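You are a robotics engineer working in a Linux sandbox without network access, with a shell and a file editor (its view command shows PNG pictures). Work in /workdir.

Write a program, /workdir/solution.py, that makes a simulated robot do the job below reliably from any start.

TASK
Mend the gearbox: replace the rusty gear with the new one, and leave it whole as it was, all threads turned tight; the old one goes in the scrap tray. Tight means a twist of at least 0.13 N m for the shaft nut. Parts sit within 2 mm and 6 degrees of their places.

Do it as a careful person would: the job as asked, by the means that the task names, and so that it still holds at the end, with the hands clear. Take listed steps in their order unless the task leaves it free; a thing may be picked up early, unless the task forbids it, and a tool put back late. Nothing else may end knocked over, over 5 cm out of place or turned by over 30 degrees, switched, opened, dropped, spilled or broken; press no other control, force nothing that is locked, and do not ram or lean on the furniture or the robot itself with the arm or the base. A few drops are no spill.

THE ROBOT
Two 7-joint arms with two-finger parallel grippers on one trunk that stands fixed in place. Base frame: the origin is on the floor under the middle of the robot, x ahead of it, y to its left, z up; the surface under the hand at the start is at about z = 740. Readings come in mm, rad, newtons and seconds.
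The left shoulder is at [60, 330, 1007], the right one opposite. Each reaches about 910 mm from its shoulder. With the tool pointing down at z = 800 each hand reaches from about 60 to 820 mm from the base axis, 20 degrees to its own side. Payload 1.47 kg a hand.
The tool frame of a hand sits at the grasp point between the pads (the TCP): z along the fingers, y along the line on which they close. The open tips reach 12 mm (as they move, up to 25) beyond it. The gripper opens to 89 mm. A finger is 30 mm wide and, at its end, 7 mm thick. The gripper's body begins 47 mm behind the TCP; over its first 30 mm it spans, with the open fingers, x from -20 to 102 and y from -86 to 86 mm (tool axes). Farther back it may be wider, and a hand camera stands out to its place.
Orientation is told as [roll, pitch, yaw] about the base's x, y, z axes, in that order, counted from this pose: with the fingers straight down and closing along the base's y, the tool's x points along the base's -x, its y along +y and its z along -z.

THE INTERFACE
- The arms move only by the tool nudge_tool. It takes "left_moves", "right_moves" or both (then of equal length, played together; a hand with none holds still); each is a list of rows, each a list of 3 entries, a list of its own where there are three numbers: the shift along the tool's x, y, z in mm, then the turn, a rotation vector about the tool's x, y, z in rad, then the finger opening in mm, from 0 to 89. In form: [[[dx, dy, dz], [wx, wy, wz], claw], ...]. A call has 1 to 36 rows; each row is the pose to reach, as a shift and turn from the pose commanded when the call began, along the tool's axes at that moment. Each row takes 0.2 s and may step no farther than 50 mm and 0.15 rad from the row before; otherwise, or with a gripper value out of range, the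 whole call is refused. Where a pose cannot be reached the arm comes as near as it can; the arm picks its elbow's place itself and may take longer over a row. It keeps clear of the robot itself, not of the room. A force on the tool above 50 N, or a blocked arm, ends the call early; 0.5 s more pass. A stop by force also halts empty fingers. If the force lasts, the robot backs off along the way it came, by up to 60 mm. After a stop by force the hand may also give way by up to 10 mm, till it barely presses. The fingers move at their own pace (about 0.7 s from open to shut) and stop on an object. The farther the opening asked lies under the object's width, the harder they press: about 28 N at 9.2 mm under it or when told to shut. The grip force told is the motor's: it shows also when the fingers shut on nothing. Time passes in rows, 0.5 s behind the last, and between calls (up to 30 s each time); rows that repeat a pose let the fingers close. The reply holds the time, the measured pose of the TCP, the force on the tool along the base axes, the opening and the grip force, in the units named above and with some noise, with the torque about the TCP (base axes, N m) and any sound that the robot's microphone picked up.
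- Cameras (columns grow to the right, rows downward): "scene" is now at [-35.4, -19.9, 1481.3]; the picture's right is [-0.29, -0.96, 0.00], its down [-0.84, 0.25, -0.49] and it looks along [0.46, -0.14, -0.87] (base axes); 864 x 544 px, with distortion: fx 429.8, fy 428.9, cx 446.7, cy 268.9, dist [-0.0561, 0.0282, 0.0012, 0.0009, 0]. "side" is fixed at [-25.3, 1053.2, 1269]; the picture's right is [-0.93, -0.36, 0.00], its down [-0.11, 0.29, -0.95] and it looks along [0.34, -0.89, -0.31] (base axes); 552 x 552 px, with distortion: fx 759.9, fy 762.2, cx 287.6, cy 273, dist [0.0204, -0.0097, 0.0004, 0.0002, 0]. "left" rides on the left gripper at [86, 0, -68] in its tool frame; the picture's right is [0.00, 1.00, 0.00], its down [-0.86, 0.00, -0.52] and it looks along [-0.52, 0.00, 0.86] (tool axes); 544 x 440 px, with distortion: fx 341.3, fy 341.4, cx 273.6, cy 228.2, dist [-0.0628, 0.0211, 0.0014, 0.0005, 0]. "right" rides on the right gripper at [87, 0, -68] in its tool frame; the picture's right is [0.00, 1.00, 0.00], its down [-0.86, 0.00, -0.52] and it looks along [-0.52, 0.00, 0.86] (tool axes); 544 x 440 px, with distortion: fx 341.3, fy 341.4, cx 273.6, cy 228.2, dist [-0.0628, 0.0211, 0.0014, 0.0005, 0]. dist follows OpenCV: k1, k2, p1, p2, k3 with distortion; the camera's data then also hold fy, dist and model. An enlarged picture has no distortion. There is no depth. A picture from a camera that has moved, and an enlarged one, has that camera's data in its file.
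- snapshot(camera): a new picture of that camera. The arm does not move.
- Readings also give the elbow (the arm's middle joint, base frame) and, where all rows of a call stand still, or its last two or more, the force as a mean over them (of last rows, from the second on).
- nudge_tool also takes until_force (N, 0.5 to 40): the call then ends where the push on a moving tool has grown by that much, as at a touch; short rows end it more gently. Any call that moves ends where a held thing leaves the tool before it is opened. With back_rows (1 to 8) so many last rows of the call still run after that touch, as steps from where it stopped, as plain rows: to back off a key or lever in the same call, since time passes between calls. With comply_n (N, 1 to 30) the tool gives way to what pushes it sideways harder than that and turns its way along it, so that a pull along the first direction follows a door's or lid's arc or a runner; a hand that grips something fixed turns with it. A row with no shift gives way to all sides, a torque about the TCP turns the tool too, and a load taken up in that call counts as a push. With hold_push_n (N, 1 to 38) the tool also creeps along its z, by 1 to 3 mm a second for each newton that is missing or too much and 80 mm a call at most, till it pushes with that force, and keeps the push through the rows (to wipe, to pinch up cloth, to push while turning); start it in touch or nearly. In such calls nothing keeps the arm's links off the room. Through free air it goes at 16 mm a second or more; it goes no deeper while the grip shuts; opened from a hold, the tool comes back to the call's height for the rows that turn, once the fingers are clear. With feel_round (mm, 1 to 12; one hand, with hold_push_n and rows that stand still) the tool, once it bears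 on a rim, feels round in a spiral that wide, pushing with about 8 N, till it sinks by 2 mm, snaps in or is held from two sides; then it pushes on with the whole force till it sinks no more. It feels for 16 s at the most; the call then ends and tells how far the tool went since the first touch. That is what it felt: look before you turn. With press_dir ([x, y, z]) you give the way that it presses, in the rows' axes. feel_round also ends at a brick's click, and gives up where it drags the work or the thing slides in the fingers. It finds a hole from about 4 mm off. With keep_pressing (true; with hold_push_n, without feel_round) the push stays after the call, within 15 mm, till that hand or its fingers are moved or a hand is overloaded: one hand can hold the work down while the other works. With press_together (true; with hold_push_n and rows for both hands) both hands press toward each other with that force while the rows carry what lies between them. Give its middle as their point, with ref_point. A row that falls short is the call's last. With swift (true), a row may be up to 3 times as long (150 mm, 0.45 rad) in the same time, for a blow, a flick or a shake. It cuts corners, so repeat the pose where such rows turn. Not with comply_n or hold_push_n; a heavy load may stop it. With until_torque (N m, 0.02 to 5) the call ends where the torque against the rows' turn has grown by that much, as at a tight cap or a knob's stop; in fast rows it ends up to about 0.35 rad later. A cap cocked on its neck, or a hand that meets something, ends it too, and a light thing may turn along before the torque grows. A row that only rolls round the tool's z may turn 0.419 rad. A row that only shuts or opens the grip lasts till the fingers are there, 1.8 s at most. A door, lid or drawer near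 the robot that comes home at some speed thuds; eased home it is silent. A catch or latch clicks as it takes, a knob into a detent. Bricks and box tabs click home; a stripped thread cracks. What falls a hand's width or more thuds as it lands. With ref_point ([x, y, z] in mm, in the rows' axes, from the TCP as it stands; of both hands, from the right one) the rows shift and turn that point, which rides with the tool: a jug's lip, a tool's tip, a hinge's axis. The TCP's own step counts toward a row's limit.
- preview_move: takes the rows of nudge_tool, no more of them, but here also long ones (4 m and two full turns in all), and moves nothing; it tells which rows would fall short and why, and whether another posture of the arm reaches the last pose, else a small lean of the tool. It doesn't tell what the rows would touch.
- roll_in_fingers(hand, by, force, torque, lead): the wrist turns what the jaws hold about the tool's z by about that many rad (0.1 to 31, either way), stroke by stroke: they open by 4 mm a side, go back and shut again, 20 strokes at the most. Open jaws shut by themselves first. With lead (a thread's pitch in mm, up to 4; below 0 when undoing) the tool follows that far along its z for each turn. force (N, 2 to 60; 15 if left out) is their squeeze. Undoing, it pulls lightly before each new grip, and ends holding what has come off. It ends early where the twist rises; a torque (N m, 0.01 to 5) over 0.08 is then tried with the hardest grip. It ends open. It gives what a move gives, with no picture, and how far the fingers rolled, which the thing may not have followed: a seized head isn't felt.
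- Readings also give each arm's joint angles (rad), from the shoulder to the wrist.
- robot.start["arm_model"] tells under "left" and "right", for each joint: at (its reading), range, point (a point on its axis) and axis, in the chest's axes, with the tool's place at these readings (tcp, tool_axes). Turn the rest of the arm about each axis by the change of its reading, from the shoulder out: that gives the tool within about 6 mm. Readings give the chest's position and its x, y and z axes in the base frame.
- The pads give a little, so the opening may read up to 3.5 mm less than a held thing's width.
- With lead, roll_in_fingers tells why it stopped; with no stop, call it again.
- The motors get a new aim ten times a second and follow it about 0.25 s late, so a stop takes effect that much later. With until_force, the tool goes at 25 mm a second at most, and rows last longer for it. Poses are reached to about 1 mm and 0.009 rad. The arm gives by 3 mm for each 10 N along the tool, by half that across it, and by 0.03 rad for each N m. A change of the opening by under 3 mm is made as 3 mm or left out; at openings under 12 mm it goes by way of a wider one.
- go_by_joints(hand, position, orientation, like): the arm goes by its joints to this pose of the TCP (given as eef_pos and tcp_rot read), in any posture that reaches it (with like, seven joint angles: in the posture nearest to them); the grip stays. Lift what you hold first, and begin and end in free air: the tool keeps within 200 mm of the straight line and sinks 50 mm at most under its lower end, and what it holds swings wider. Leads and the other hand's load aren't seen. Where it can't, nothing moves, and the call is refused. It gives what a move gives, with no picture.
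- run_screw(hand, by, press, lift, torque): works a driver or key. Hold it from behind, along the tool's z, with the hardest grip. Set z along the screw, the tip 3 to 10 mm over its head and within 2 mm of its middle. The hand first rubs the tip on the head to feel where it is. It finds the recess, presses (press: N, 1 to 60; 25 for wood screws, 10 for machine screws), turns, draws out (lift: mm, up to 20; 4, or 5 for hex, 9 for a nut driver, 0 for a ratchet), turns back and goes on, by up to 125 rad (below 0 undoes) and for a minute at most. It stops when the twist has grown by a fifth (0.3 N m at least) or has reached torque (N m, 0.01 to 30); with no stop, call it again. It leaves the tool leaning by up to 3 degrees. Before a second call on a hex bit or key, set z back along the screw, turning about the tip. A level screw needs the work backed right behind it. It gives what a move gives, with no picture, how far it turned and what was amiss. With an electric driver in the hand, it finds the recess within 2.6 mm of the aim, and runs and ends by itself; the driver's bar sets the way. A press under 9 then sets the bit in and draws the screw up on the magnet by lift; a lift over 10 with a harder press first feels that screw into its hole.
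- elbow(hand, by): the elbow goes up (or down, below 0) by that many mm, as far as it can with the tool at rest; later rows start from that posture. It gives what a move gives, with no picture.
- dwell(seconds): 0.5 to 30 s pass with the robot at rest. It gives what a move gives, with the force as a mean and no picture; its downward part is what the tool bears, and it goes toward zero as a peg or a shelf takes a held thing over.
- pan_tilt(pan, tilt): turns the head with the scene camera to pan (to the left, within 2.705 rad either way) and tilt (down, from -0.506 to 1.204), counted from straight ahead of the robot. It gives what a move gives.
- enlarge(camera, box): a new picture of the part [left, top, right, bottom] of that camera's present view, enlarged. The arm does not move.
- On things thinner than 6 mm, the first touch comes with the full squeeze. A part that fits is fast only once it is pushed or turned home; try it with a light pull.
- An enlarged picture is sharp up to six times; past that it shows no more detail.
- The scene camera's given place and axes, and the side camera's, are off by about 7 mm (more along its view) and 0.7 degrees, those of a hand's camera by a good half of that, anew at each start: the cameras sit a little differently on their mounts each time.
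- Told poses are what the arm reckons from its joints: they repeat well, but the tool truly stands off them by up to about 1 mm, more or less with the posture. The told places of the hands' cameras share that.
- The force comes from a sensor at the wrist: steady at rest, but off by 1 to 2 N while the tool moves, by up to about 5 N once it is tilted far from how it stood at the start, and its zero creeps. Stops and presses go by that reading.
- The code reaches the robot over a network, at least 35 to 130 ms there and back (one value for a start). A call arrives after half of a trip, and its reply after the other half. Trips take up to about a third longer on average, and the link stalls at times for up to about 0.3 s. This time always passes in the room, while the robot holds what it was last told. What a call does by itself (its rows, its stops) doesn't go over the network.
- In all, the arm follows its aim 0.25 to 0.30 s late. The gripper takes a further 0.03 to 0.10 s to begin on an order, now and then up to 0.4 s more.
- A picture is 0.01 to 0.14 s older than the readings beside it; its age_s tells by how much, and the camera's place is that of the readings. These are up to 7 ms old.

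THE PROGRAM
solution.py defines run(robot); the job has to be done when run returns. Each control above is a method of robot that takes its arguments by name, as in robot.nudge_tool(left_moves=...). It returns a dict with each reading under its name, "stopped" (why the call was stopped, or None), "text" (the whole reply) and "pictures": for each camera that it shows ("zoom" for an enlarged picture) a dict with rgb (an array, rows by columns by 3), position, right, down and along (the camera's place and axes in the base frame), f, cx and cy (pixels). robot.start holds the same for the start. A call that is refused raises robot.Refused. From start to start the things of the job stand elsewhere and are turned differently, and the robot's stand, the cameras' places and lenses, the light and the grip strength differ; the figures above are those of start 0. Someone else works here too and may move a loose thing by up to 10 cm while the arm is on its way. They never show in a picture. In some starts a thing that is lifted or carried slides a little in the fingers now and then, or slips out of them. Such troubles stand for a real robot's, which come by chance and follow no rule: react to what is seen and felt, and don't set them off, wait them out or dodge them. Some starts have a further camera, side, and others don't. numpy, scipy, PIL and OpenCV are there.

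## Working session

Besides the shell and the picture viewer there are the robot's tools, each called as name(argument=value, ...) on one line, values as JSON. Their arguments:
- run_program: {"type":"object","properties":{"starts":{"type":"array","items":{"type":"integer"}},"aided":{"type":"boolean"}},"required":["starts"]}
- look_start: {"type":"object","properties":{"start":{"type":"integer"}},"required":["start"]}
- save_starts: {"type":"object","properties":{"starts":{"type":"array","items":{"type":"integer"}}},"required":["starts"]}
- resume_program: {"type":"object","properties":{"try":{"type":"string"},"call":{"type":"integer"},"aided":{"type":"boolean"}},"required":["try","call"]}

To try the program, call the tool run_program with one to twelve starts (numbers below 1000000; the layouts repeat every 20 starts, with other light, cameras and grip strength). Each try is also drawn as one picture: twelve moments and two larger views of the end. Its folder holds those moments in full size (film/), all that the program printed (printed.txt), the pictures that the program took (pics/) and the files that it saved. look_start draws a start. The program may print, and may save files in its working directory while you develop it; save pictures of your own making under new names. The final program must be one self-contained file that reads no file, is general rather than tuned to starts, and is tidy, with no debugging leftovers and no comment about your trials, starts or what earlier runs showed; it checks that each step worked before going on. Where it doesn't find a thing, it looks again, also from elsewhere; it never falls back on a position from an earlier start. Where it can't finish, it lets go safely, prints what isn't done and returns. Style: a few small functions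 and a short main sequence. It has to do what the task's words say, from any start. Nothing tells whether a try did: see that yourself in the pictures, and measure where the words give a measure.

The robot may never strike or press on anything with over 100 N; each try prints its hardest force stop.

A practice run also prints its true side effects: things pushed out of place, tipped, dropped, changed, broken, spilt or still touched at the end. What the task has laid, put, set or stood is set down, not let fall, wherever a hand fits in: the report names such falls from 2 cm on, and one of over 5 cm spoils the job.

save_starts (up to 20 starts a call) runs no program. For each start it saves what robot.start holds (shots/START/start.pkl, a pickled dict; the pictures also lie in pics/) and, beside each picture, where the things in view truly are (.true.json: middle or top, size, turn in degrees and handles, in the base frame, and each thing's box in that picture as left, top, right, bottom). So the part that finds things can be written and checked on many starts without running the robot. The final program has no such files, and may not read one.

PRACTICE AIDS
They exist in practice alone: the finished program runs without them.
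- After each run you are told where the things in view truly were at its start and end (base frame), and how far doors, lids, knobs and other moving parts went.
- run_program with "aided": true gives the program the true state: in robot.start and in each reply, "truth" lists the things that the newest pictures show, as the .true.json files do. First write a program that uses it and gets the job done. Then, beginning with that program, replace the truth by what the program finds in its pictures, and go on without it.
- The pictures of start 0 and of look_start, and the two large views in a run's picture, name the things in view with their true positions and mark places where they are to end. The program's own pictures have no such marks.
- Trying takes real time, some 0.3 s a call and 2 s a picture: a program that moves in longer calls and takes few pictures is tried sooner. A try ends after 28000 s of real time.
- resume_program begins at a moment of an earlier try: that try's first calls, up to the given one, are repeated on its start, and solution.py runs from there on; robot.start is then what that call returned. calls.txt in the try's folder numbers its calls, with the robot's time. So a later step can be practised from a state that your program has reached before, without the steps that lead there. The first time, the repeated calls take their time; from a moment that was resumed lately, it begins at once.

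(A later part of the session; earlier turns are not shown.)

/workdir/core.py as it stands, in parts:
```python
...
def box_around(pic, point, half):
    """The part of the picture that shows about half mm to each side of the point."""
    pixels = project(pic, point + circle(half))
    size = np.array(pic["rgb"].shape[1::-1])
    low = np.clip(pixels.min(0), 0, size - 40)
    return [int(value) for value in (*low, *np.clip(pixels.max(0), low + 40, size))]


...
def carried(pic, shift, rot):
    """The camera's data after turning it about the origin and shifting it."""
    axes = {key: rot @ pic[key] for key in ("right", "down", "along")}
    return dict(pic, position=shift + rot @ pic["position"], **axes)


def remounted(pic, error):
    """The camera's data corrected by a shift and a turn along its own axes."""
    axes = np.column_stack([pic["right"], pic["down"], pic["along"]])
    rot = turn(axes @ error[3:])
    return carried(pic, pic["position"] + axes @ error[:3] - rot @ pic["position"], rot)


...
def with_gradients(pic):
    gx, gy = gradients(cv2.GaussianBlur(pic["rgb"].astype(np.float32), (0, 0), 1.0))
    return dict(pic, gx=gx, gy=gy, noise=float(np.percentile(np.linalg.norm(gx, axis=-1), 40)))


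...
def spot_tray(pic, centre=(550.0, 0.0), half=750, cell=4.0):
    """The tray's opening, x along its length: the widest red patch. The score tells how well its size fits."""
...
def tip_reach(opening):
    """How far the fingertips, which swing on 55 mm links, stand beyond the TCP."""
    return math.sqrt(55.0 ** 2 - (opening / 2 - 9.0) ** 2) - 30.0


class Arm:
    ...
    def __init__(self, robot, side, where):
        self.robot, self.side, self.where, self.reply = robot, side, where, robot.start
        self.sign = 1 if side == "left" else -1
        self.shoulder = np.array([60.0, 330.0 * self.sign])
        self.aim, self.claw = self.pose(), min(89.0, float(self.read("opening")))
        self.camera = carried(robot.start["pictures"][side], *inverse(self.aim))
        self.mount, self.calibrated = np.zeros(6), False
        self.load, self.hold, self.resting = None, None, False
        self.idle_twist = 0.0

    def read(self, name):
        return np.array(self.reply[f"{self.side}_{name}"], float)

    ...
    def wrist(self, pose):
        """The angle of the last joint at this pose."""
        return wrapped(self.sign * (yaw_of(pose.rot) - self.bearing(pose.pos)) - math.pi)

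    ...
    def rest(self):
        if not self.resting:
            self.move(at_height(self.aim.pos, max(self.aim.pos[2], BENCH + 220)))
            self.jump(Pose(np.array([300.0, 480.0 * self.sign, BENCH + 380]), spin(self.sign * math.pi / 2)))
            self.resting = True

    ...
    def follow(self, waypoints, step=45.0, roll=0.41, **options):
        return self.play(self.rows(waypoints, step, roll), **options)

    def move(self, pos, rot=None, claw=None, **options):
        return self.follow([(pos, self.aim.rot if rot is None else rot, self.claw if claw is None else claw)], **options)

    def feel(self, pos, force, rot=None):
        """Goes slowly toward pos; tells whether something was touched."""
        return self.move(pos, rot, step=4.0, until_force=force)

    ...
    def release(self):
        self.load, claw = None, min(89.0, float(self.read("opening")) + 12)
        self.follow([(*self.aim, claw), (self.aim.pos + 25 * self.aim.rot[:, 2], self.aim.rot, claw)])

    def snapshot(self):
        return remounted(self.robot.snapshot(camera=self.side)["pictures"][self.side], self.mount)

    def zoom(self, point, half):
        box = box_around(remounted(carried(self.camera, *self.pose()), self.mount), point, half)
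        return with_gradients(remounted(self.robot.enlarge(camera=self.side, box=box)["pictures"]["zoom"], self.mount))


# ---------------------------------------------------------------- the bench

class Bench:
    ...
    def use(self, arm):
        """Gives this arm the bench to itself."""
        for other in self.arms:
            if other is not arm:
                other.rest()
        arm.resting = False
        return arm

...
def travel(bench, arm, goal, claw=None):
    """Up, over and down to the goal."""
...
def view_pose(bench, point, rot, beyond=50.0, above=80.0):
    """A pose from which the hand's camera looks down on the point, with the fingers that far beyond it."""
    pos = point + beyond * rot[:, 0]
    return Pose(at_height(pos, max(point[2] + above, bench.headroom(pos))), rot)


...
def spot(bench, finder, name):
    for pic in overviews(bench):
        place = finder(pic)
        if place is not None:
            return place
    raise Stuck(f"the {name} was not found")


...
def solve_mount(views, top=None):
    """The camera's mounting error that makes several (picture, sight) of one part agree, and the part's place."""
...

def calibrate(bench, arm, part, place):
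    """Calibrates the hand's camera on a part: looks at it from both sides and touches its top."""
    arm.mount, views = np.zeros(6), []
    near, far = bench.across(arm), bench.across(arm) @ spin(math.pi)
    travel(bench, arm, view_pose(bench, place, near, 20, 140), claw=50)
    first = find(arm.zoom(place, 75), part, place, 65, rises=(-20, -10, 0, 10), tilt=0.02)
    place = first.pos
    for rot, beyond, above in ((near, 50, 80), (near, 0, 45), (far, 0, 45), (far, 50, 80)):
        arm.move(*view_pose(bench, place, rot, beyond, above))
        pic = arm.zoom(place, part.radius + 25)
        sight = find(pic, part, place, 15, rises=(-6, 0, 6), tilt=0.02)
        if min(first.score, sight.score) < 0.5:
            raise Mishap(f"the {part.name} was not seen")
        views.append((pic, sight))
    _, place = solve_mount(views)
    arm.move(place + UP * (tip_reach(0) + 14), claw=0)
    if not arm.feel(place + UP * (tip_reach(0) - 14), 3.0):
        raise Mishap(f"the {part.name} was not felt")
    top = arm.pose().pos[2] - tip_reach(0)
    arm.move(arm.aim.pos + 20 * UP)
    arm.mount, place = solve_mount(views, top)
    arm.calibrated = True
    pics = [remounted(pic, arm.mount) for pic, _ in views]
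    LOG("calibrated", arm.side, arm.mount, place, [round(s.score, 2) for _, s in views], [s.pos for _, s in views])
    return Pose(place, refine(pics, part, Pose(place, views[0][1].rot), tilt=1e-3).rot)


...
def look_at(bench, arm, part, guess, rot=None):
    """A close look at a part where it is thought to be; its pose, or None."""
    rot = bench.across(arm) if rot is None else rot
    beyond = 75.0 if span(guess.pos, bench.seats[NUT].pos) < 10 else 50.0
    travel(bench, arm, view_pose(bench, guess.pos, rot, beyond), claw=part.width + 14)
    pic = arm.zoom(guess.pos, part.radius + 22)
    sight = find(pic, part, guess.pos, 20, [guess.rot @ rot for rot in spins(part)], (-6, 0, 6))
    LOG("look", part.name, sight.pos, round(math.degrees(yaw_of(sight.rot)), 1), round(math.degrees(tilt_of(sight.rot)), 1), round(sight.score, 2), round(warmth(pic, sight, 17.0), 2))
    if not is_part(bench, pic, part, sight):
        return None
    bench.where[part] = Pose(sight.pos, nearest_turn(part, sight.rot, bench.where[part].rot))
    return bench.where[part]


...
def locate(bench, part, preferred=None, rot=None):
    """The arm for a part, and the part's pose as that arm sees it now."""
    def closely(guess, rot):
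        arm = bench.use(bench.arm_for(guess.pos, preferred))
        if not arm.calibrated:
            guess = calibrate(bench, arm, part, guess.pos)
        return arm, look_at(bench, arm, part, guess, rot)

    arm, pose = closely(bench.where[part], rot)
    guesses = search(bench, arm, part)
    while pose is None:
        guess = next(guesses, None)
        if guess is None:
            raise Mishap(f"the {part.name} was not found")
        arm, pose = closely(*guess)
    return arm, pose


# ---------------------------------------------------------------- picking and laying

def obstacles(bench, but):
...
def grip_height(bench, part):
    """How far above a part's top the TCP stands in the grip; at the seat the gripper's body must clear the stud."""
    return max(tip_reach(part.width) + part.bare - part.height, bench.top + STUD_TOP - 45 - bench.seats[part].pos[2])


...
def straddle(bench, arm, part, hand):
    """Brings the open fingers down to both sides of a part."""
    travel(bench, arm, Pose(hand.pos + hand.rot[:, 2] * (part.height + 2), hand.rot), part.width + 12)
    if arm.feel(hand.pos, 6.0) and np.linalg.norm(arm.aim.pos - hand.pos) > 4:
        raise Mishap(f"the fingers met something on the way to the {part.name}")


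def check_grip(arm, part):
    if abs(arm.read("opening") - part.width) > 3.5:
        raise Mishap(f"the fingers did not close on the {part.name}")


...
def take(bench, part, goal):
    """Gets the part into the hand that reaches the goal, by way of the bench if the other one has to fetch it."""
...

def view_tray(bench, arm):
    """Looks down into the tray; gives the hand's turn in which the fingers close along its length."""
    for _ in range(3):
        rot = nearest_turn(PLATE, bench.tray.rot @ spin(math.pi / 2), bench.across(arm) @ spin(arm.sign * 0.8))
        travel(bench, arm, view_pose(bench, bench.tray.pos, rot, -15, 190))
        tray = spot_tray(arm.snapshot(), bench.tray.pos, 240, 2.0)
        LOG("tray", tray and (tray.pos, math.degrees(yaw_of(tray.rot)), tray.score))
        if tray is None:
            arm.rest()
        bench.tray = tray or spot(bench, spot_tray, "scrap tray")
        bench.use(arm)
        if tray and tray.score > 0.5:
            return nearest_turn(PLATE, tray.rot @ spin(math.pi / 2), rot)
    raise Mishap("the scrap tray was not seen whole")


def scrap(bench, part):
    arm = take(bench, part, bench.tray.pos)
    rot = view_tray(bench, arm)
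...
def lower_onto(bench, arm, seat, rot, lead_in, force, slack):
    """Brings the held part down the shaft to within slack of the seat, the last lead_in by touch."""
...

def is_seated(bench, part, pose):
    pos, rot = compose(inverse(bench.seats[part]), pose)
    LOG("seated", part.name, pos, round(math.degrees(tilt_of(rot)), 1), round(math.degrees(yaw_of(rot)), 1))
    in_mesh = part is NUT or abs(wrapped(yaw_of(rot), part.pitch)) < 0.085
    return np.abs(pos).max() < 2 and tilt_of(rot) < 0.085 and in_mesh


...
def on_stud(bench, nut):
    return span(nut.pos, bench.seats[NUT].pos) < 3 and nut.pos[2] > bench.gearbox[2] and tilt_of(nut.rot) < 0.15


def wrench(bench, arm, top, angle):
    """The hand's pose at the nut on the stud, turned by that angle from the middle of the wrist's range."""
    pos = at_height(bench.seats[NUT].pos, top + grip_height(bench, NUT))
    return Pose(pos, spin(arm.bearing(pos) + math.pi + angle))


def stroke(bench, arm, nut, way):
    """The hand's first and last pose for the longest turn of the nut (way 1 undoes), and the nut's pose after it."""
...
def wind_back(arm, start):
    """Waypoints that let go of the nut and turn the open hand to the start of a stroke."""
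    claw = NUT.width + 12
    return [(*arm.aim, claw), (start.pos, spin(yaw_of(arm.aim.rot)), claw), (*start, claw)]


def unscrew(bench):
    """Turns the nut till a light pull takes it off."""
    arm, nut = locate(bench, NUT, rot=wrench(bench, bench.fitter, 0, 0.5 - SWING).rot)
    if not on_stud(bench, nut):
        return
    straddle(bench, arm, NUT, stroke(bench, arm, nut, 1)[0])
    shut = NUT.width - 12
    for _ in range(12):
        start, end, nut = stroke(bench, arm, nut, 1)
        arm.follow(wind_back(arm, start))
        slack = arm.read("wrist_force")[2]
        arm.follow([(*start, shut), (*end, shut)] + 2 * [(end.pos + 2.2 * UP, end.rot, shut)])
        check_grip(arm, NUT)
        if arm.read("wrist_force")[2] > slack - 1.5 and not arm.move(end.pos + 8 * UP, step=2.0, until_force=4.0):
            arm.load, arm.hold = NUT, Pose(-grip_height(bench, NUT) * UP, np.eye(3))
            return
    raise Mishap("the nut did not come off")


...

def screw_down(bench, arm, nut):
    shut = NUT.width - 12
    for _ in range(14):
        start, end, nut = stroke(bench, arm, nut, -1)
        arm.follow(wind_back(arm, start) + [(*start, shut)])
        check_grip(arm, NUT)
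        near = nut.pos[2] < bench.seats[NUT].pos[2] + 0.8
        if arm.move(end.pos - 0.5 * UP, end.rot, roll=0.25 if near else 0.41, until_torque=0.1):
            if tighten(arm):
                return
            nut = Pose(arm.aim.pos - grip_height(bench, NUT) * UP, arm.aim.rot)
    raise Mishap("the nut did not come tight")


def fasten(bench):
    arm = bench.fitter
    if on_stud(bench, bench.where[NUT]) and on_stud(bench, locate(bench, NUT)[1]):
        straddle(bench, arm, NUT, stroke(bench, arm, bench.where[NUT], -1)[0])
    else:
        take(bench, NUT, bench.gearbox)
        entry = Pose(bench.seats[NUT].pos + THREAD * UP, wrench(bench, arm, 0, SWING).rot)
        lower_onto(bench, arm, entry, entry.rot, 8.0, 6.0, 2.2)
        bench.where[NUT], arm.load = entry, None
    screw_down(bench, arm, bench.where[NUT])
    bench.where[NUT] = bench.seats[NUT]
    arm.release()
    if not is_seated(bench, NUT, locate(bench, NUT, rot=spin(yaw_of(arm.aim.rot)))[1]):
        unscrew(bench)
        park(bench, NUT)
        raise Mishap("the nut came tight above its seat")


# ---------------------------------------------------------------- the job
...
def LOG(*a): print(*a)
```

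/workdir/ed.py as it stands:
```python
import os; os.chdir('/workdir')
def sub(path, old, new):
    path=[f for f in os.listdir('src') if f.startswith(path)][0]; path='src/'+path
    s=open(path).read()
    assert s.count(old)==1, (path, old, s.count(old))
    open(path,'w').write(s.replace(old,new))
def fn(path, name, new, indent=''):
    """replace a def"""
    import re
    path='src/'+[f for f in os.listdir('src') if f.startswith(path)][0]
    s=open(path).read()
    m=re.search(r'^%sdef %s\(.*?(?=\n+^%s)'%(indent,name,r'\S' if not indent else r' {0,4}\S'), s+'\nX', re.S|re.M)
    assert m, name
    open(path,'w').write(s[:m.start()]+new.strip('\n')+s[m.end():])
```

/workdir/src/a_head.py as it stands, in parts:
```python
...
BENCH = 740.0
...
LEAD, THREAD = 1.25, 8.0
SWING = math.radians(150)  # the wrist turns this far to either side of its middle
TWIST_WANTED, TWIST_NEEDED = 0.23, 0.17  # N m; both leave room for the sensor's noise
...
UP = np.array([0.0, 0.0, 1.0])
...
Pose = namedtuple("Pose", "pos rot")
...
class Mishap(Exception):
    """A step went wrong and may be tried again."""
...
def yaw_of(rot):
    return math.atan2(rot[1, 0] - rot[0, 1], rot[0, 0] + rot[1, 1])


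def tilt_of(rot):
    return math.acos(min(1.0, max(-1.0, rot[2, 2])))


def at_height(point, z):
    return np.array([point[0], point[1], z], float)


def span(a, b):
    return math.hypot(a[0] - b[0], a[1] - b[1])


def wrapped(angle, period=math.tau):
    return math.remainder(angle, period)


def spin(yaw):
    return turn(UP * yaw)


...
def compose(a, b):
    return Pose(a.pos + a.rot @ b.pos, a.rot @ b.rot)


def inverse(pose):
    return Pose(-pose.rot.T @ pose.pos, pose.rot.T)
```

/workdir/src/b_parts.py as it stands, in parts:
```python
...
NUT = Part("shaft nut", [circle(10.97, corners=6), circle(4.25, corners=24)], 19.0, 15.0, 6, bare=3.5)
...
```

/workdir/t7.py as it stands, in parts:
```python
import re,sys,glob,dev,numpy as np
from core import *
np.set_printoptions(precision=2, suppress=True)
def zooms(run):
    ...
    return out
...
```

View /workdir/mine/m1.png

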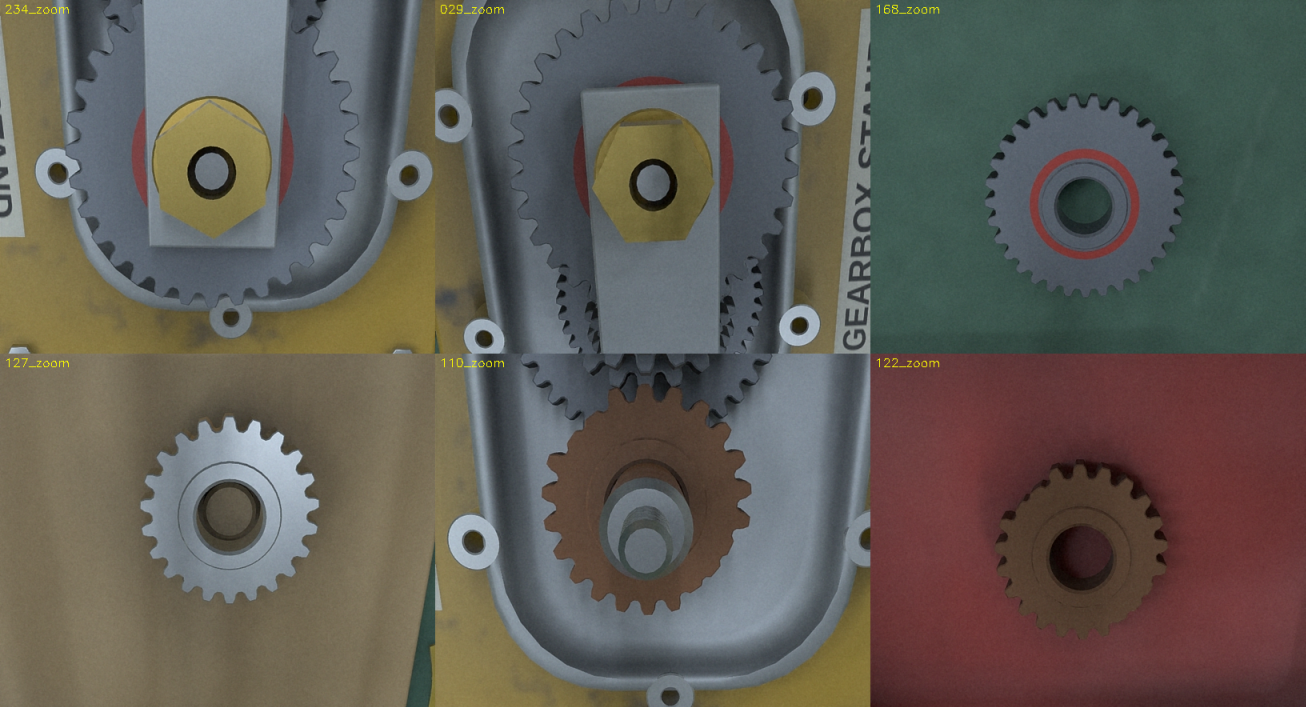

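```bash
cd /workdir && python3 - <<'E'
from ed import *
fn('e','snapshot','''
    def placed(self, pic):
        """The camera's data as they follow from the hand's readings and the calibrated mount."""
        offset = axes_of(pic) @ axes_of(self.camera).T @ self.camera["position"]
        return remounted(dict(pic, position=self.pose().pos + offset), self.mount)

    def snapshot(self):
        self.reply = {**self.reply, **self.robot.snapshot(camera=self.side)}
        return self.placed(self.reply["pictures"][self.side])
''','    ')
fn('e','zoom','''
    def zoom(self, point, half):
        box = box_around(self.placed(carried(self.camera, *self.pose())), point, half)
        self.reply = {**self.reply, **self.robot.enlarge(camera=self.side, box=box)}
        return with_gradients(self.placed(self.reply["pictures"]["zoom"]))
''','    ')
sub('c','''def remounted(pic, error):
    """The camera's data corrected by a shift and a turn along its own axes."""
    axes = np.column_stack([pic["right"], pic["down"], pic["along"]])
''','''def axes_of(pic):
    return np.column_stack([pic["right"], pic["down"], pic["along"]])


def remounted(pic, error):
    """The camera's data corrected by a shift and a turn along its own axes."""
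    axes = axes_of(pic)
''')
sub('f','''def calibrate(bench''','''def feel_top(arm, part, place):
    """The height of a part's top, felt with the shut fingers."""
    arm.follow([(at_height(place, arm.aim.pos[2]), arm.aim.rot, 0), (place + UP * (tip_reach(0) + 12), arm.aim.rot, 0)])
    if not arm.feel(place + UP * (tip_reach(0) - 14), 3.0):
        raise Mishap(f"the {part.name} was not felt")
    top = arm.pose().pos[2] - tip_reach(0)
    arm.move(arm.aim.pos + 20 * UP)
    LOG("felt", top, place)
    return top


def calibrate(bench''')
sub('f','''    _, place = solve_mount(views)
    arm.move(place + UP * (tip_reach(0) + 14), claw=0)
    if not arm.feel(place + UP * (tip_reach(0) - 14), 3.0):
        raise Mishap(f"the {part.name} was not felt")
    top = arm.pose().pos[2] - tip_reach(0)
    arm.move(arm.aim.pos + 20 * UP)
    arm.mount, place = solve_mount(views, top)
''','''    arm.mount, place = solve_mount(views, feel_top(arm, part, solve_mount(views)[1]))
''')
sub('g','''        if not arm.calibrated:
            guess = calibrate(bench, arm, part, guess.pos)
''','')
sub('g','''        arm, pose = closely(*guess)
    return arm, pose
''','''        arm, pose = closely(*guess)
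    if arm.calibrated:
        return arm, pose
    calibrate(bench, arm, part, pose.pos)
    return locate(bench, part, arm, rot)
''')
sub('g','''    beyond = 75.0 if span(guess.pos, bench.seats[NUT].pos) < 10 else 50.0
''','''    beyond = 25.0 if part is NUT else 75.0 if span(guess.pos, bench.seats[NUT].pos) < 10 else 50.0
''')
fn('h','view_tray','''
def view_tray(bench, arm):
    """Looks down into the tray; gives the hand's turn in which the fingers open toward two of its corners."""
    def cornerwise():
        yaw = arm.sign * 2.1
        return spin(yaw + wrapped(yaw_of(bench.tray.rot) + math.pi / 4 - yaw, math.pi / 2))

    for _ in range(3):
        travel(bench, bench.use(arm), view_pose(bench, bench.tray.pos, cornerwise(), -20, 210))
        tray = spot_tray(arm.snapshot(), bench.tray.pos, 240, 2.0)
        LOG("tray", tray and (tray.pos, math.degrees(yaw_of(tray.rot)), tray.score))
        if tray is None:
            arm.rest()
        bench.tray = tray or spot(bench, spot_tray, "scrap tray")
        if tray and tray.score > 0.5:
            return cornerwise()
    raise Mishap("the scrap tray was not seen whole")
''')
fn('h','is_seated','''
def is_seated(bench, part, pose):
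    pos, rot = compose(inverse(bench.seats[part]), pose)
    LOG("seated", part.name, pos, round(math.degrees(tilt_of(rot)), 1), round(math.degrees(yaw_of(rot)), 1))
    return (np.abs(pos) < [2, 2, 3]).all() and tilt_of(rot) < 0.1 and abs(wrapped(yaw_of(rot), part.pitch)) < 0.085
''')
fn('h','on_stud','''
def nut_on_stud(bench):
    """Looks for the nut; its pose, with the height felt, if it is on the stud, else None."""
    arm, nut = locate(bench, NUT)
    if span(nut.pos, bench.seats[NUT].pos) > 4 or nut.pos[2] < bench.gearbox[2] or tilt_of(nut.rot) > 0.2:
        return None
    return Pose(at_height(bench.seats[NUT].pos, feel_top(arm, NUT, nut.pos)), spin(yaw_of(nut.rot)))
''')
sub('h','''    arm, nut = locate(bench, NUT, rot=wrench(bench, bench.fitter, 0, 0.5 - SWING).rot)
    if not on_stud(bench, nut):
''','''    arm, nut = bench.fitter, nut_on_stud(bench)
    if nut is None:
''')
fn('h','tighten','''
def tighten(arm, idle):
    """Turns the nut on in small steps; tells whether it took the twist."""
    readings, twist, width = [idle], 0.0, arm.read("opening")
    while twist < TWIST_WANTED and arm.read("opening") < width + 1.2:
        pose = Pose(arm.aim.pos, arm.aim.rot @ spin(-0.06))
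        if abs(arm.wrist(pose)) > SWING + 0.25 or (len(readings) > 8 and twist < 0.06):
            return False
        arm.move(*pose)
        readings.append(arm.read("ft_torque")[2])
        twist = max(twist, np.mean(readings[-2:]) - idle)
    LOG("twists", np.array(readings))
    return twist >= TWIST_NEEDED
''')
fn('h','screw_down','''
def screw_down(bench, arm, nut):
    shut, idle = NUT.width - 12, [arm.read("ft_torque")[2]]
    for _ in range(14):
        start, end, nut = stroke(bench, arm, nut, -1)
        arm.follow(wind_back(arm, start) + [(*start, shut)])
        check_grip(arm, NUT)
        idle.append(arm.read("ft_torque")[2])
        near = nut.pos[2] < bench.seats[NUT].pos[2] + 0.8
        if arm.move(end.pos - 0.5 * UP, end.rot, roll=0.25 if near else 0.41, until_torque=0.1):
            if tighten(arm, np.median(idle)):
                return
            nut = Pose(arm.aim.pos - grip_height(bench, NUT) * UP, arm.aim.rot)
    raise Mishap("the nut did not come tight")
''')
fn('h','fasten','''
def fasten(bench):
    arm, seat = bench.fitter, bench.seats[NUT]
    nut = nut_on_stud(bench) if span(bench.where[NUT].pos, seat.pos) < 15 and not arm.load else None
    if nut:
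        straddle(bench, arm, NUT, stroke(bench, arm, nut, -1)[0])
    else:
        take(bench, NUT, bench.gearbox)
        nut = Pose(seat.pos + THREAD * UP, wrench(bench, arm, 0, SWING).rot)
        lower_onto(bench, arm, nut, nut.rot, 8.0, 6.0, 2.2)
    bench.where[NUT], arm.load = seat, None
    screw_down(bench, arm, nut)
    arm.release()
    nut = nut_on_stud(bench)
    if nut is None or nut.pos[2] > seat.pos[2] + 1.8:
        unscrew(bench)
        raise Mishap("the nut did not come down to its seat")
''')
sub('e','        self.idle_twist = 0.0\n','')
sub('e','''            self.move(at_height(self.aim.pos, max(self.aim.pos[2], BENCH + 220)))
''','''            if self.aim.pos[2] < BENCH + 220:
                self.move(at_height(self.aim.pos, BENCH + 220))
''')
E
./mk; python3 -c "import core"
```

```text
(no output)
```

run_program(starts=[7,15,17,1,4,8], aided=true)

```text
start 7: the program ran to its end; ended at 423 s after 247 calls; force stops 0; side effects: none; picture: runs/013_start7/film.png
truly, at the start (base frame, mm): new gear middle [599.0, 329.0, 766.0], turned -90.0 degrees; blue-ringed gear middle [665.0, -81.0, 799.0], turned -90.0 degrees; yellow-ringed gear middle [665.0, -81.0, 812.0], turned -90.0 degrees; red-ringed gear middle [665.0, -81.0, 825.0], turned -90.0 degrees; bridge plate middle [665.0, -60.0, 836.0], turned -90.0 degrees; shaft nut middle [665.0, -81.0, 848.0], turned -90.0 degrees; rusty gear middle [665.0, -81.0, 786.0], turned -90.0 degrees; scrap tray top [555.0, -332.0, 744.0], turned -74.0 degrees; scrap tray middle [555.0, -332.0, 757.0], turned -74.0 degrees; spare gear board middle [559.0, 249.0, 752.0], turned -90.0 degrees
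truly, at the end (base frame, mm): new gear middle [665.0, -81.0, 786.0], turned -90.0 degrees; blue-ringed gear middle [665.0, -81.0, 799.0], turned -90.0 degrees; yellow-ringed gear middle [665.0, -81.0, 812.0], turned -90.0 degrees; red-ringed gear middle [665.0, -81.0, 825.0], turned -90.0 degrees; bridge plate middle [665.0, -60.0, 836.0], turned -91.0 degrees; shaft nut middle [665.0, -81.0, 848.0], turned 119.0 degrees; rusty gear middle [557.0, -331.0, 750.0], turned -119.0 degrees; scrap tray top [555.0, -332.0, 744.0], turned -74.0 degrees
Setback: the right hand fell short
Setback: the right hand fell short

start 15: the program ran to its end; ended at 352 s after 198 calls; force stops 0; side effects: none; picture: runs/013_start15/film.png
truly, at the start (base frame, mm): new gear middle [360.0, 128.0, 766.0], turned -89.0 degrees; blue-ringed gear middle [415.0, -231.0, 799.0], turned -90.0 degrees; yellow-ringed gear middle [415.0, -231.0, 812.0], turned -90.0 degrees; red-ringed gear middle [415.0, -231.0, 825.0], turned -90.0 degrees; bridge plate middle [415.0, -210.0, 836.0], turned -90.0 degrees; shaft nut middle [415.0, -231.0, 848.0], turned -90.0 degrees; rusty gear middle [415.0, -231.0, 786.0], turned -90.0 degrees; scrap tray top [349.0, -509.0, 744.0], turned -75.0 degrees; spare gear board middle [320.0, 47.0, 752.0], turned -89.0 degrees; gearbox case middle [415.0, -210.0, 796.0], turned -90.0 degrees; scrap tray middle [349.0, -509.0, 757.0], turned -75.0 degrees; yellow wiping cloth middle [544.0, 91.0, 756.0], its own corners [[504.0, 128.0, 741.0], [590.0, 98.0, 741.0], [486.0, 36.0, 766.0], [437.0, 130.0, 742.0]], 32% lying open; gearbox leaflet middle [709.0, -181.0, 873.0], turned -90.0 degrees
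truly, at the end (base frame, mm): new gear middle [360.0, 128.0, 766.0], turned -89.0 degrees; blue-ringed gear middle [290.0, -34.0, 758.0], turned -90.0 degrees; yellow-ringed gear middle [344.0, -370.0, 746.0], turned -90.0 degrees; red-ringed gear middle [288.0, -202.0, 746.0], turned -90.0 degrees; bridge plate middle [356.0, -21.0, 756.0], turned -91.0 degrees; shaft nut middle [303.0, -133.0, 747.0], turned 60.0 degrees; rusty gear middle [415.0, -231.0, 787.0], turned -90.0 degrees; scrap tray top [349.0, -509.0, 744.0], turned -75.0 degrees; scrap tray middle [349.0, -509.0, 757.0], turned -75.0 degrees
Setback: the rusty gear was not found
Setback: the rusty gear was not found
Setback: the rusty gear was not found
Setback: the rusty gear was not found
Setback: the rusty gear was not found
Setback: the rusty gear was not found
Giving up: too many setbacks. Not done: put the rusty gear in the scrap tray, fit the new gear, fit the blue-ringed gear, fit the yellow-ringed gear, fit the red-ringed gear, fit the bridge plate, tighten the nut, take the hands away.

start 17: the program ran to its end; ended at 357 s after 231 calls; force stops 0; side effects: none; picture: runs/013_start17/film.png
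truly, at the start (base frame, mm): new gear middle [411.0, 214.0, 766.0], turned -90.0 degrees; blue-ringed gear middle [465.0, -181.0, 799.0], turned -90.0 degrees; yellow-ringed gear middle [465.0, -181.0, 812.0], turned -90.0 degrees; red-ringed gear middle [465.0, -181.0, 825.0], turned -90.0 degrees; bridge plate middle [465.0, -160.0, 836.0], turned -90.0 degrees; shaft nut middle [465.0, -181.0, 848.0], turned -90.0 degrees; rusty gear middle [465.0, -181.0, 786.0], turned -90.0 degrees; scrap tray top [371.0, -376.0, 744.0], turned -108.0 degrees; scrap tray middle [371.0, -376.0, 757.0], turned -108.0 degrees; cloth tote middle [700.0, -535.0, 786.0], turned -90.0 degrees; spare gear board middle [371.0, 134.0, 752.0], turned -90.0 degrees; gearbox case middle [465.0, -160.0, 796.0], turned -90.0 degrees
truly, at the end (base frame, mm): new gear middle [465.0, -181.0, 787.0], turned -90.0 degrees; blue-ringed gear middle [465.0, -181.0, 799.0], turned -90.0 degrees; yellow-ringed gear middle [465.0, -181.0, 812.0], turned -90.0 degrees; red-ringed gear middle [465.0, -181.0, 825.0], turned -90.0 degrees; bridge plate middle [464.0, -160.0, 836.0], turned -90.0 degrees; shaft nut middle [351.0, -167.0, 747.0], turned 109.0 degrees; rusty gear middle [373.0, -374.0, 750.0], turned -153.0 degrees; scrap tray top [371.0, -376.0, 744.0], turned -108.0 degrees; scrap tray middle [371.0, -376.0, 757.0], turned -108.0 degrees
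Setback: the yellow-ringed gear has left the fingers
Setback: the right hand fell short
Setback: the shaft nut has left the fingers
Setback: the fingers did not close on the shaft nut
Setback: the fingers did not close on the shaft nut
Setback: the fingers did not close on the shaft nut
Setback: the fingers did not close on the shaft nut
Setback: the fingers did not close on the shaft nut
Giving up: too many setbacks. Not done: tighten the nut, take the hands away.

start 1: the program ran to its end; ended at 444 s after 251 calls; force stops 0; side effects: none; picture: runs/013_start1/film.png
truly, at the start (base frame, mm): new gear middle [560.0, 341.0, 766.0], turned -94.0 degrees; blue-ringed gear middle [615.0, -31.0, 799.0], turned -90.0 degrees; yellow-ringed gear middle [615.0, -31.0, 812.0], turned -90.0 degrees; red-ringed gear middle [615.0, -31.0, 825.0], turned -90.0 degrees; bridge plate middle [615.0, -10.0, 836.0], turned -90.0 degrees; shaft nut middle [615.0, -31.0, 848.0], turned -90.0 degrees; rusty gear middle [615.0, -31.0, 786.0], turned -90.0 degrees; scrap tray top [540.0, -293.0, 744.0], turned -67.0 degrees; scrap tray middle [540.0, -293.0, 757.0], turned -67.0 degrees; gearbox case middle [615.0, -10.0, 796.0], turned -90.0 degrees; spare gear board middle [514.0, 265.0, 752.0], turned -94.0 degrees
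truly, at the end (base frame, mm): new gear middle [615.0, -30.0, 786.0], turned -90.0 degrees; blue-ringed gear middle [615.0, -30.0, 799.0], turned -90.0 degrees; yellow-ringed gear middle [615.0, -31.0, 812.0], turned -92.0 degrees; red-ringed gear middle [615.0, -30.0, 825.0], turned -90.0 degrees; bridge plate middle [615.0, -9.0, 836.0], turned -91.0 degrees; shaft nut middle [615.0, -31.0, 848.0], turned 127.0 degrees; rusty gear middle [541.0, -290.0, 750.0], turned -112.0 degrees; scrap tray top [540.0, -293.0, 744.0], turned -67.0 degrees
Setback: the new gear has left the fingers
Setback: the yellow-ringed gear did not go onto the shaft

start 4: the program ran to its end; ended at 352 s after 198 calls; force stops 0; side effects: none; picture: runs/013_start4/film.png
truly, at the start (base frame, mm): new gear middle [430.0, 295.0, 767.0], turned -90.0 degrees; blue-ringed gear middle [465.0, -81.0, 799.0], turned -90.0 degrees; yellow-ringed gear middle [465.0, -81.0, 812.0], turned -90.0 degrees; red-ringed gear middle [465.0, -81.0, 825.0], turned -90.0 degrees; bridge plate middle [465.0, -60.0, 836.0], turned -90.0 degrees; shaft nut middle [465.0, -81.0, 848.0], turned -90.0 degrees; rusty gear middle [465.0, -81.0, 786.0], turned -90.0 degrees; scrap tray top [377.0, -370.0, 744.0], turned -93.0 degrees; gearbox case middle [465.0, -60.0, 796.0], turned -90.0 degrees; spare gear board middle [390.0, 215.0, 753.0], turned -90.0 degrees; scrap tray middle [377.0, -370.0, 757.0], turned -93.0 degrees
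truly, at the end (base frame, mm): new gear middle [430.0, 295.0, 767.0], turned -90.0 degrees; blue-ringed gear middle [405.0, 137.0, 759.0], turned -91.0 degrees; yellow-ringed gear middle [404.0, -221.0, 746.0], turned -90.0 degrees; red-ringed gear middle [330.0, 20.0, 746.0], turned -94.0 degrees; bridge plate middle [325.0, -116.0, 744.0], turned -90.0 degrees; shaft nut middle [353.0, -45.0, 747.0], turned 61.0 degrees; rusty gear middle [465.0, -81.0, 787.0], turned -90.0 degrees; scrap tray top [377.0, -370.0, 744.0], turned -93.0 degrees; scrap tray middle [377.0, -370.0, 757.0], turned -93.0 degrees
Setback: the rusty gear was not found
Setback: the rusty gear was not found
Setback: the rusty gear was not found
Setback: the rusty gear was not found
Setback: the rusty gear was not found
Setback: the rusty gear was not found
Giving up: too many setbacks. Not done: put the rusty gear in the scrap tray, fit the new gear, fit the blue-ringed gear, fit the yellow-ringed gear, fit the red-ringed gear, fit the bridge plate, tighten the nut, take the hands away.

start 8: the program ran to its end; ended at 388 s after 205 calls; force stops 0; side effects: none; picture: runs/013_start8/film.png
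truly, at the start (base frame, mm): new gear middle [367.0, 360.0, 766.0], turned -92.0 degrees; blue-ringed gear middle [415.0, -31.0, 799.0], turned -90.0 degrees; yellow-ringed gear middle [415.0, -31.0, 812.0], turned -90.0 degrees; red-ringed gear middle [415.0, -31.0, 825.0], turned -90.0 degrees; bridge plate middle [415.0, -10.0, 836.0], turned -90.0 degrees; shaft nut middle [415.0, -31.0, 848.0], turned -90.0 degrees; rusty gear middle [415.0, -31.0, 786.0], turned -90.0 degrees; scrap tray top [313.0, -257.0, 744.0], turned -126.0 degrees; gearbox case middle [415.0, -10.0, 796.0], turned -90.0 degrees; scrap tray middle [313.0, -257.0, 757.0], turned -126.0 degrees; spare gear board middle [324.0, 282.0, 752.0], turned -92.0 degrees; gearbox leaflet middle [693.0, 4.0, 873.0], turned -91.0 degrees; yellow wiping cloth middle [544.0, 291.0, 756.0], its own corners [[504.0, 328.0, 741.0], [590.0, 298.0, 741.0], [486.0, 236.0, 766.0], [437.0, 330.0, 742.0]], 32% lying open; cloth tote middle [650.0, -385.0, 786.0], turned -90.0 degrees
truly, at the end (base frame, mm): new gear middle [415.0, -31.0, 786.0], turned -90.0 degrees; blue-ringed gear middle [415.0, -31.0, 799.0], turned -90.0 degrees; yellow-ringed gear middle [415.0, -31.0, 812.0], turned -90.0 degrees; red-ringed gear middle [415.0, -31.0, 825.0], turned -90.0 degrees; bridge plate middle [415.0, -10.0, 836.0], turned -91.0 degrees; shaft nut middle [415.0, -31.0, 848.0], turned 110.0 degrees; rusty gear middle [314.0, -259.0, 750.0], turned -81.0 degrees; scrap tray top [313.0, -257.0, 744.0], turned -126.0 degrees; spare gear board middle [323.0, 282.0, 752.0], turned -92.0 degrees; white wiping cloth middle [528.0, 521.0, 763.0], its own corners [[542.0, 430.0, 741.0], [554.0, 515.0, 741.0],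 [535.0, 605.0, 741.0], [525.0, 448.0, 749.0]], 18% lying open; scrap tray middle [313.0, -257.0, 757.0], turned -126.0 degrees
```

```bash
cd /workdir; for s in 15 4; do ./lg 013_start$s | grep -E "^(look|guess) rusty" | head -8 | cut -c1-130; done; grep -hE "^look (rusty|new)" runs/013_start{7,17,1,8}/log.txt | awk '{print $2,$(NF-1),$NF}' | tr '\n' ';'; echo;  ./lg 013_start7 | grep -B3 "MISHAP" | cut -c1-170;  ./lg 013_start17 | grep -B3 "MISHAP the right" | cut -c1-170
```

```text
look rusty gear [ 414.874 -230.923  794.704] -90.1 0.6 0.64 0.14
guess rusty gear [ 294.028 -193.459  756.508] 6.7 0.26
guess rusty gear [ 413.97  -228.442  796.909] 2.2 0.45
guess rusty gear [ 413.968 -228.247  797.355] 2.4 0.45
guess rusty gear [ 288.055 -199.87   748.859] 9.9 0.28
guess rusty gear [ 415.504 -231.489  795.074] 1.8 0.51
guess rusty gear [ 415.505 -231.527  795.234] 1.6 0.51
guess rusty gear [ 434.133 -241.186  763.619] 6.3 0.33
look rusty gear [465.183 -81.155 794.6  ] -89.7 0.8 0.63 0.15
guess rusty gear [340.798  18.346 754.448] 3.4 0.22
guess rusty gear [466.027 -79.136 796.249] 2.4 0.46
guess rusty gear [466.022 -79.004 796.554] 2.6 0.46
guess rusty gear [463.928 -78.547 785.905] 8.6 0.41
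guess rusty gear [464.728 -82.127 795.319] 1.0 0.53
guess rusty gear [464.736 -82.189 795.538] 0.7 0.53
guess rusty gear [486.354 -84.814 761.825] 2.7 0.26
rusty 0.7 0.27;rusty 0.76 0.29;new 0.94 -0.07;new 0.97 -0.07;new 0.99 -0.05;new 0.86 -0.06;rusty 0.67 0.21;rusty 0.8 0.23;new 1.0 -0.11;new 0.99 -0.11;new 0.87 -0.11;rusty 0.7 0.28;rusty 0.81 0.3;new 0.98 -0.04;new 0.94 -0.04;new 0.99 -0.04;new 0.1 -0.28;new 0.99 -0.04;new 0.85 -0.04;rusty 0.63 0.23;rusty 0.76 0.25;new 0.91 -0.09;new 0.72 -0.09;
  #15 nudge r 2  t18.3 p[663.3,-33.5,932.1] r[-0.007,0.003,1.571] F[0.0,0.0,0.2] T[-0.01,0.01,-0.01] o50.0 j7 2.032 
  #16 enlarge right
  #17 nudge r 3  t19.8 p[666.9,-80.7,895.6] r[-0.01,0.002,1.573] F[0.4,0.0,1.0] T[0.0,0.04,-0.01] o0.0 j7 1.958 
MISHAP the right hand fell short
  #18 nudge r 2  t21.7 p[666.2,-81.5,916.4] r[-0.004,0.005,1.573] F[0.3,0.1,0.0] T[-0.01,0.05,0.01] o11.8 j7 1.958 
MISHAP the right hand fell short
  #119 enlarge right
look new gear [410.896 213.384 773.128] -89.8 0.6 1.0 -0.11
  #120 nudge r 3  t211.3 p[413.6,212.9,800.4] r[-0.002,-0.005,-1.568] F[-0.2,-0.2,0.0] T[0.02,-0.03,0.0] o55.1 j7 -0.389 
MISHAP the right hand fell short
```

```bash
cd /workdir && ./lg 013_start17 | grep -B8 -A24 "MISHAP the shaft nut has" | cut -c1-170; ls runs/013_start17/pics/*png | tail -12 | xargs -n1 basename | tr '\n' ' '
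```

```text
  #184 enlarge right
look shaft nut [ 353.009 -151.226  755.327] -89.9 0.1 1.0 -0.35
  #185 nudge r 4  t301.3 p[351.2,-150.6,786.3] r[-0.002,0.002,-1.571] F[-0.8,-0.4,-0.3] T[0.05,-0.12,0.0] o30.0 j7 -1.063 
  #186 nudge r 5 {'force': 6.0} t302.9 p[351.4,-150.6,768.8] r[0.0,0.002,-1.571] F[0.0,0.2,0.2] T[-0.03,-0.01,0.0] o30.0 j7 -1.0 
  #187 nudge r 1  t304.0 p[351.4,-150.6,768.9] r[0.002,0.003,-1.571] F[-0.1,-0.1,0.4] T[0.01,-0.05,0.0] o18.8 j7 -1.0 
      TRUE shaft nut [352.0, -151.0, 748.0] 60.0 0
  #188 nudge r 13  t306.2 p[410.9,-166.6,895.0] r[0.004,0.002,-0.83] F[-0.3,0.2,-0.2] T[-0.04,-0.06,0.0] o5.9 j7 -1.95 row 9  held thing left the tool
      TRUE shaft nut [351.0, -167.0, 747.0] 109.0 180
MISHAP the shaft nut has left the fingers
  #189 nudge r 2  t307.4 p[410.8,-167.1,920.6] r[0.005,0.002,-0.83] F[-0.4,-0.3,-0.3] T[0.03,-0.06,-0.01] o18.2 j7 -1.96 
  #190 nudge r 1  t308.3 p[410.9,-167.0,920.3] r[0.004,0.002,-0.83] F[-0.4,0.3,-0.3] T[-0.05,-0.06,-0.01] o18.2 j7 -1.96 
  #191 nudge r 6  t310.2 p[412.1,-191.2,894.6] r[-0.002,0.003,-1.571] F[-0.6,-0.1,0.4] T[0.0,-0.09,0.0] o32.7 j7 -1.288 
  #192 enlarge right
look shaft nut [ 399.941 -157.824  745.592] 2.5 3.5 0.28 -0.08
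  #193 nudge r 4  t311.8 p[412.5,-126.0,980.1] r[0.0,0.0,-1.573] F[-0.2,0.5,-0.2] T[-0.07,-0.05,-0.01] o88.8 j7 -1.143 
  #194 snapshot right
guess shaft nut [ 353.142 -158.283  771.956] 7.2 0.93
  #195 nudge r 4  t313.6 p[353.2,-183.4,886.8] r[-0.003,0.0,-1.572] F[-0.4,0.0,0.1] T[-0.01,-0.05,0.0] o32.7 j7 -1.278 
  #196 enlarge right
look shaft nut [ 350.389 -158.131  778.293] 42.3 3.5 0.69 -0.35
  #197 nudge r 4  t315.3 p[351.7,-156.2,808.8] r[-0.056,-0.039,-1.356] F[-0.2,-0.2,-0.3] T[0.0,-0.03,-0.01] o29.7 j7 -1.276 
  #198 nudge r 5 {'force': 6.0} t316.9 p[350.8,-157.3,792.1] r[-0.053,-0.038,-1.358] F[-0.2,0.1,0.4] T[-0.01,-0.05,0.0] o29.7 j7 -1.243 
  #199 nudge r 1  t318.2 p[350.7,-157.2,792.1] r[-0.053,-0.038,-1.358] F[0.2,-0.1,0.4] T[0.02,0.01,0.0] o7.6 j7 -1.243 
MISHAP the fingers did not close on the shaft nut
  #200 nudge r 2  t319.5 p[351.8,-156.5,817.2] r[-0.051,-0.037,-1.358] F[-0.4,0.0,0.2] T[0.0,-0.06,-0.01] o19.5 j7 -1.292 
  #201 nudge r 4  t320.9 p[352.2,-156.5,888.7] r[-0.051,-0.037,-1.358] F[-0.5,-0.3,-0.1] T[0.04,-0.07,0.0] o19.5 j7 -1.36 
  #202 nudge r 2  t322.0 p[350.0,-183.5,884.8] r[0.0,-0.002,-1.572] F[-0.8,0.2,-0.3] T[-0.04,-0.11,-0.01] o32.7 j7 -1.265 
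  #203 enlarge right
look shaft nut [ 349.636 -157.735  779.409] -5.8 2.3 0.72 -0.35
  #204 nudge r 5  t323.8 p[349.5,-156.9,810.3] r[-0.007,0.0,-1.147] F[-0.2,-0.3,0.2] T[0.04,-0.04,-0.01] o32.7 j7 -1.538 
  #205 nudge r 5 {'force': 6.0} t325.5 p[349.3,-157.8,792.7] r[-0.005,0.0,-1.149] F[-0.4,0.1,0.0] T[-0.01,-0.07,0.0] o32.7 j7 -1.511 
  #206 nudge r 1  t326.6 p[349.2,-157.8,792.7] r[-0.005,0.0,-1.149] F[-0.4,0.1,0.3] T[-0.03,-0.07,0.0] o7.3 j7 -1.511 
MISHAP the fingers did not close on the shaft nut
197_zoom.png 199_zoom.png 204_zoom.png 210_zoom.png 212_zoom.png 221_zoom.png 223_right.png 225_zoom.png 232_zoom.png 240_zoom.png 247_zoom.png 255_zoom.png 
```

```bash
cd /workdir && ./lg 013_start17 | grep -B4 -A0 "MISHAP the yellow" | cut -c1-170; ./lg 013_start1 | grep -B5 "MISHAP the new" | cut -c1-170; ./lg 013_start1 | grep -B14 -A12 "MISHAP the yellow" | cut -c1-200; ./lg 013_start7 | grep -E "^  #(2[0-9]|3[0-9]) " | grep nudge | cut -c1-120; python3 t7.py 013_start7 | head -8
```

```text
  #76 snapshot scene
spot yellow-ringed gear [405.042  60.442 752.152] 28.81199
  #77 nudge r 9  t151.7 p[413.4,24.4,843.6] r[0.0,0.004,-1.571] F[-0.5,-0.3,0.1] T[0.05,-0.05,0.0] o40.3 j7 -0.684 row 7  held thing left the tool
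      TRUE yellow-ringed gear [429.0, -26.0, 752.0] -90.0 15
MISHAP the yellow-ringed gear has left the fingers
  #69 nudge r 2  t140.7 p[332.9,-215.4,787.5] r[0.007,0.003,-1.571] F[0.0,-0.3,0.0] T[0.05,0.0,0.0] o70.3 j7 -1.255 
STEP lay the yellow-ringed gear aside
  #70 nudge r 8  t142.9 p[466.2,-255.5,898.3] r[0.0,0.005,-1.571] F[-0.2,-0.2,-0.3] T[0.02,-0.04,-0.01] o66.3 j7 -1.407 
  #71 enlarge right
look yellow-ringed gear [ 464.573 -180.855  818.807] -90.0 1.3 0.88 -0.12
  #72 nudge r 5  t144.9 p[464.9,-180.4,843.8] r[0.002,0.005,-1.571] F[-0.4,0.0,0.4] T[0.01,-0.05,0.0] o66.3 j7 -1.211 
  #73 nudge r 4 {'force': 6.0} t146.3 p[464.8,-180.7,828.7] r[0.002,0.005,-1.571] F[-0.4,-0.2,0.0] T[0.02,-0.06,0.0] o66.3 j7 -1.203 
  #74 nudge r 1  t147.4 p[464.9,-180.7,829.0] r[0.002,0.005,-1.571] F[-0.8,-0.2,0.5] T[0.03,-0.09,0.0] o52.8 j7 -1.203 
  #75 nudge r 7  t149.5 p[465.5,-180.5,895.3] r[0.002,0.005,-1.571] F[-0.2,-0.5,-2.1] T[0.07,-0.02,0.0] o52.8 j7 -1.23 
      TRUE yellow-ringed gear [466.0, -181.0, 879.0] -90.0 0
  #76 snapshot scene
spot yellow-ringed gear [405.042  60.442 752.152] 28.81199
  #77 nudge r 9  t151.7 p[413.4,24.4,843.6] r[0.0,0.004,-1.571] F[-0.5,-0.3,0.1] T[0.05,-0.05,0.0] o40.3 j7 -0.684 row 7  held thing left the tool
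      TRUE yellow-ringed gear [429.0, -26.0, 752.0] -90.0 15
MISHAP the yellow-ringed gear has left the fingers
  #78 nudge r 2  t153.0 p[413.0,23.4,868.8] r[0.002,0.005,-1.571] F[-0.4,0.0,-0.1] T[-0.01,-0.06,0.0] o52.5 j7 -0.705 
  #79 nudge r 1  t153.9 p[413.0,23.5,868.5] r[0.002,0.005,-1.571] F[-0.3,-0.3,0.0] T[0.04,-0.05,0.0] o52.5 j7 -0.705 
  #80 nudge r 2  t154.9 p[412.4,-25.7,861.6] r[0.002,-0.002,-1.569] F[-0.4,-0.6,0.0] T[0.08,-0.05,0.0] o66.3 j7 -0.806 
  #81 enlarge right
look yellow-ringed gear [397.485   5.906 747.149] -86.4 1.6 0.06 0.05
  #82 nudge r 5  t156.8 p[413.0,64.5,980.3] r[0.002,-0.004,-1.569] F[-0.4,-0.3,0.1] T[0.04,-0.06,0.0] o88.4 j7 -0.661 
  #83 snapshot right
guess yellow-ringed gear [428.235 -27.718 756.21 ] 12.8 0.61
  #84 nudge r 5  t158.8 p[428.3,-78.0,895.4] r[0.002,0.0,-1.569] F[-0.5,-0.3,0.3] T[0.07,-0.07,-0.01] o66.3 j7 -0.965 
  #85 enlarge right
look yellow-ringed gear [428.735 -27.366 759.156] 0.2 15.6 0.88 -0.12
  #86 nudge r 4  t160.5 p[429.1,-34.2,784.0] r[-0.007,0.272,-1.567] F[-0.7,-0.5,-0.1] T[0.07,-0.12,-0.04] o66.3 j7 -1.293 
  #20 nudge r 1  t23.8 p[665.7,-80.7,940.9] r[-0.003,0.005,1.572] F[0.2,-0.1,0.1] T[0.01,0.03,-0.01] o24.1 j7 1.958 
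  #22 nudge r 22  t28.9 p[674.7,-79.4,995.3] r[0.002,0.003,-1.573] F[0.0,0.1,-0.4] T[-0.01,0.01,0.01] o50.0 j7 -1.058 
  #24 nudge r 2  t30.1 p[663.1,-131.3,931.1] r[0.003,0.005,-1.571] F[-0.2,0.5,0.2] T[-0.07,-0.01,0.0] o50.0 j7 -1.08 
  #26 nudge r 2  t32.0 p[663.6,-82.8,897.2] r[0.002,0.005,-1.573] F[0.2,0.0,0.1] T[0.0,0.04,-0.01] o50.0 j7 -1.0 
  #28 nudge r 8  t35.1 p[662.9,-80.6,896.7] r[0.004,0.0,1.567] F[0.1,0.1,0.0] T[-0.02,0.03,-0.01] o50.0 j7 1.937 
  #30 nudge r 2  t36.2 p[663.2,-31.6,931.3] r[0.002,-0.001,1.569] F[0.1,-0.1,0.0] T[0.02,0.01,-0.01] o50.0 j7 2.011 
  #32 nudge r 3  t38.3 p[665.1,-78.4,892.1] r[0.0,-0.003,1.571] F[0.0,-0.1,-0.2] T[0.02,0.02,0.0] o0.0 j7 1.948 
  #33 nudge r 7 {'force': 3.0} t40.0 p[665.6,-78.3,880.8] r[0.002,-0.003,1.571] F[-0.1,-0.1,0.6] T[-0.02,0.05,-0.01] o0.
  #34 nudge r 1  t40.7 p[664.3,-78.7,899.3] r[0.002,-0.003,1.571] F[0.1,-0.3,-0.4] T[0.04,0.03,0.0] o0.0 j7 1.948 
  #35 nudge r 2  t41.7 p[664.0,-50.1,951.3] r[0.0,-0.003,1.569] F[0.4,-0.1,-0.3] T[0.01,0.08,0.0] o50.0 j7 1.993 
  #37 nudge r 22  t47.9 p[664.6,-104.9,935.2] r[0.0,0.0,-1.573] F[0.1,-0.1,0.1] T[0.01,0.04,-0.01] o32.9 j7 -1.059 
  #39 nudge r 2  t49.8 p[664.6,-80.1,891.9] r[0.0,0.0,-1.573] F[0.2,0.1,0.1] T[-0.01,0.04,0.0] o0.0 j7 -1.014 
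8 010   #9 nudg [-85.16  -0.15  68.07] [ 517.    0. -856.] 0.047
10 012   #11 nud [-85.26  -0.05  67.87] [ 517.    0. -856.] 0.034
12 014   #13 nud [-85.16  -0.35  67.97] [ 516.    1. -856.] 0.044
14 017   #15 nud [-87.78  -0.28  67.95] [ 518.    1. -855.] 0.04
16 019   #17 nud [-87.6   -0.26  67.84] [ 516.    1. -856.] 0.044
23 028   #24 nud [-85.3   -0.75  68.35] [ 515.    1. -857.] 0.039
25 030   #26 nud [-85.34  -0.01  67.57] [ 517.   -1. -856.] 0.033
27 032   #28 nud [-85.74   0.15  67.57] [ 518.   -1. -856.] 0.033
```

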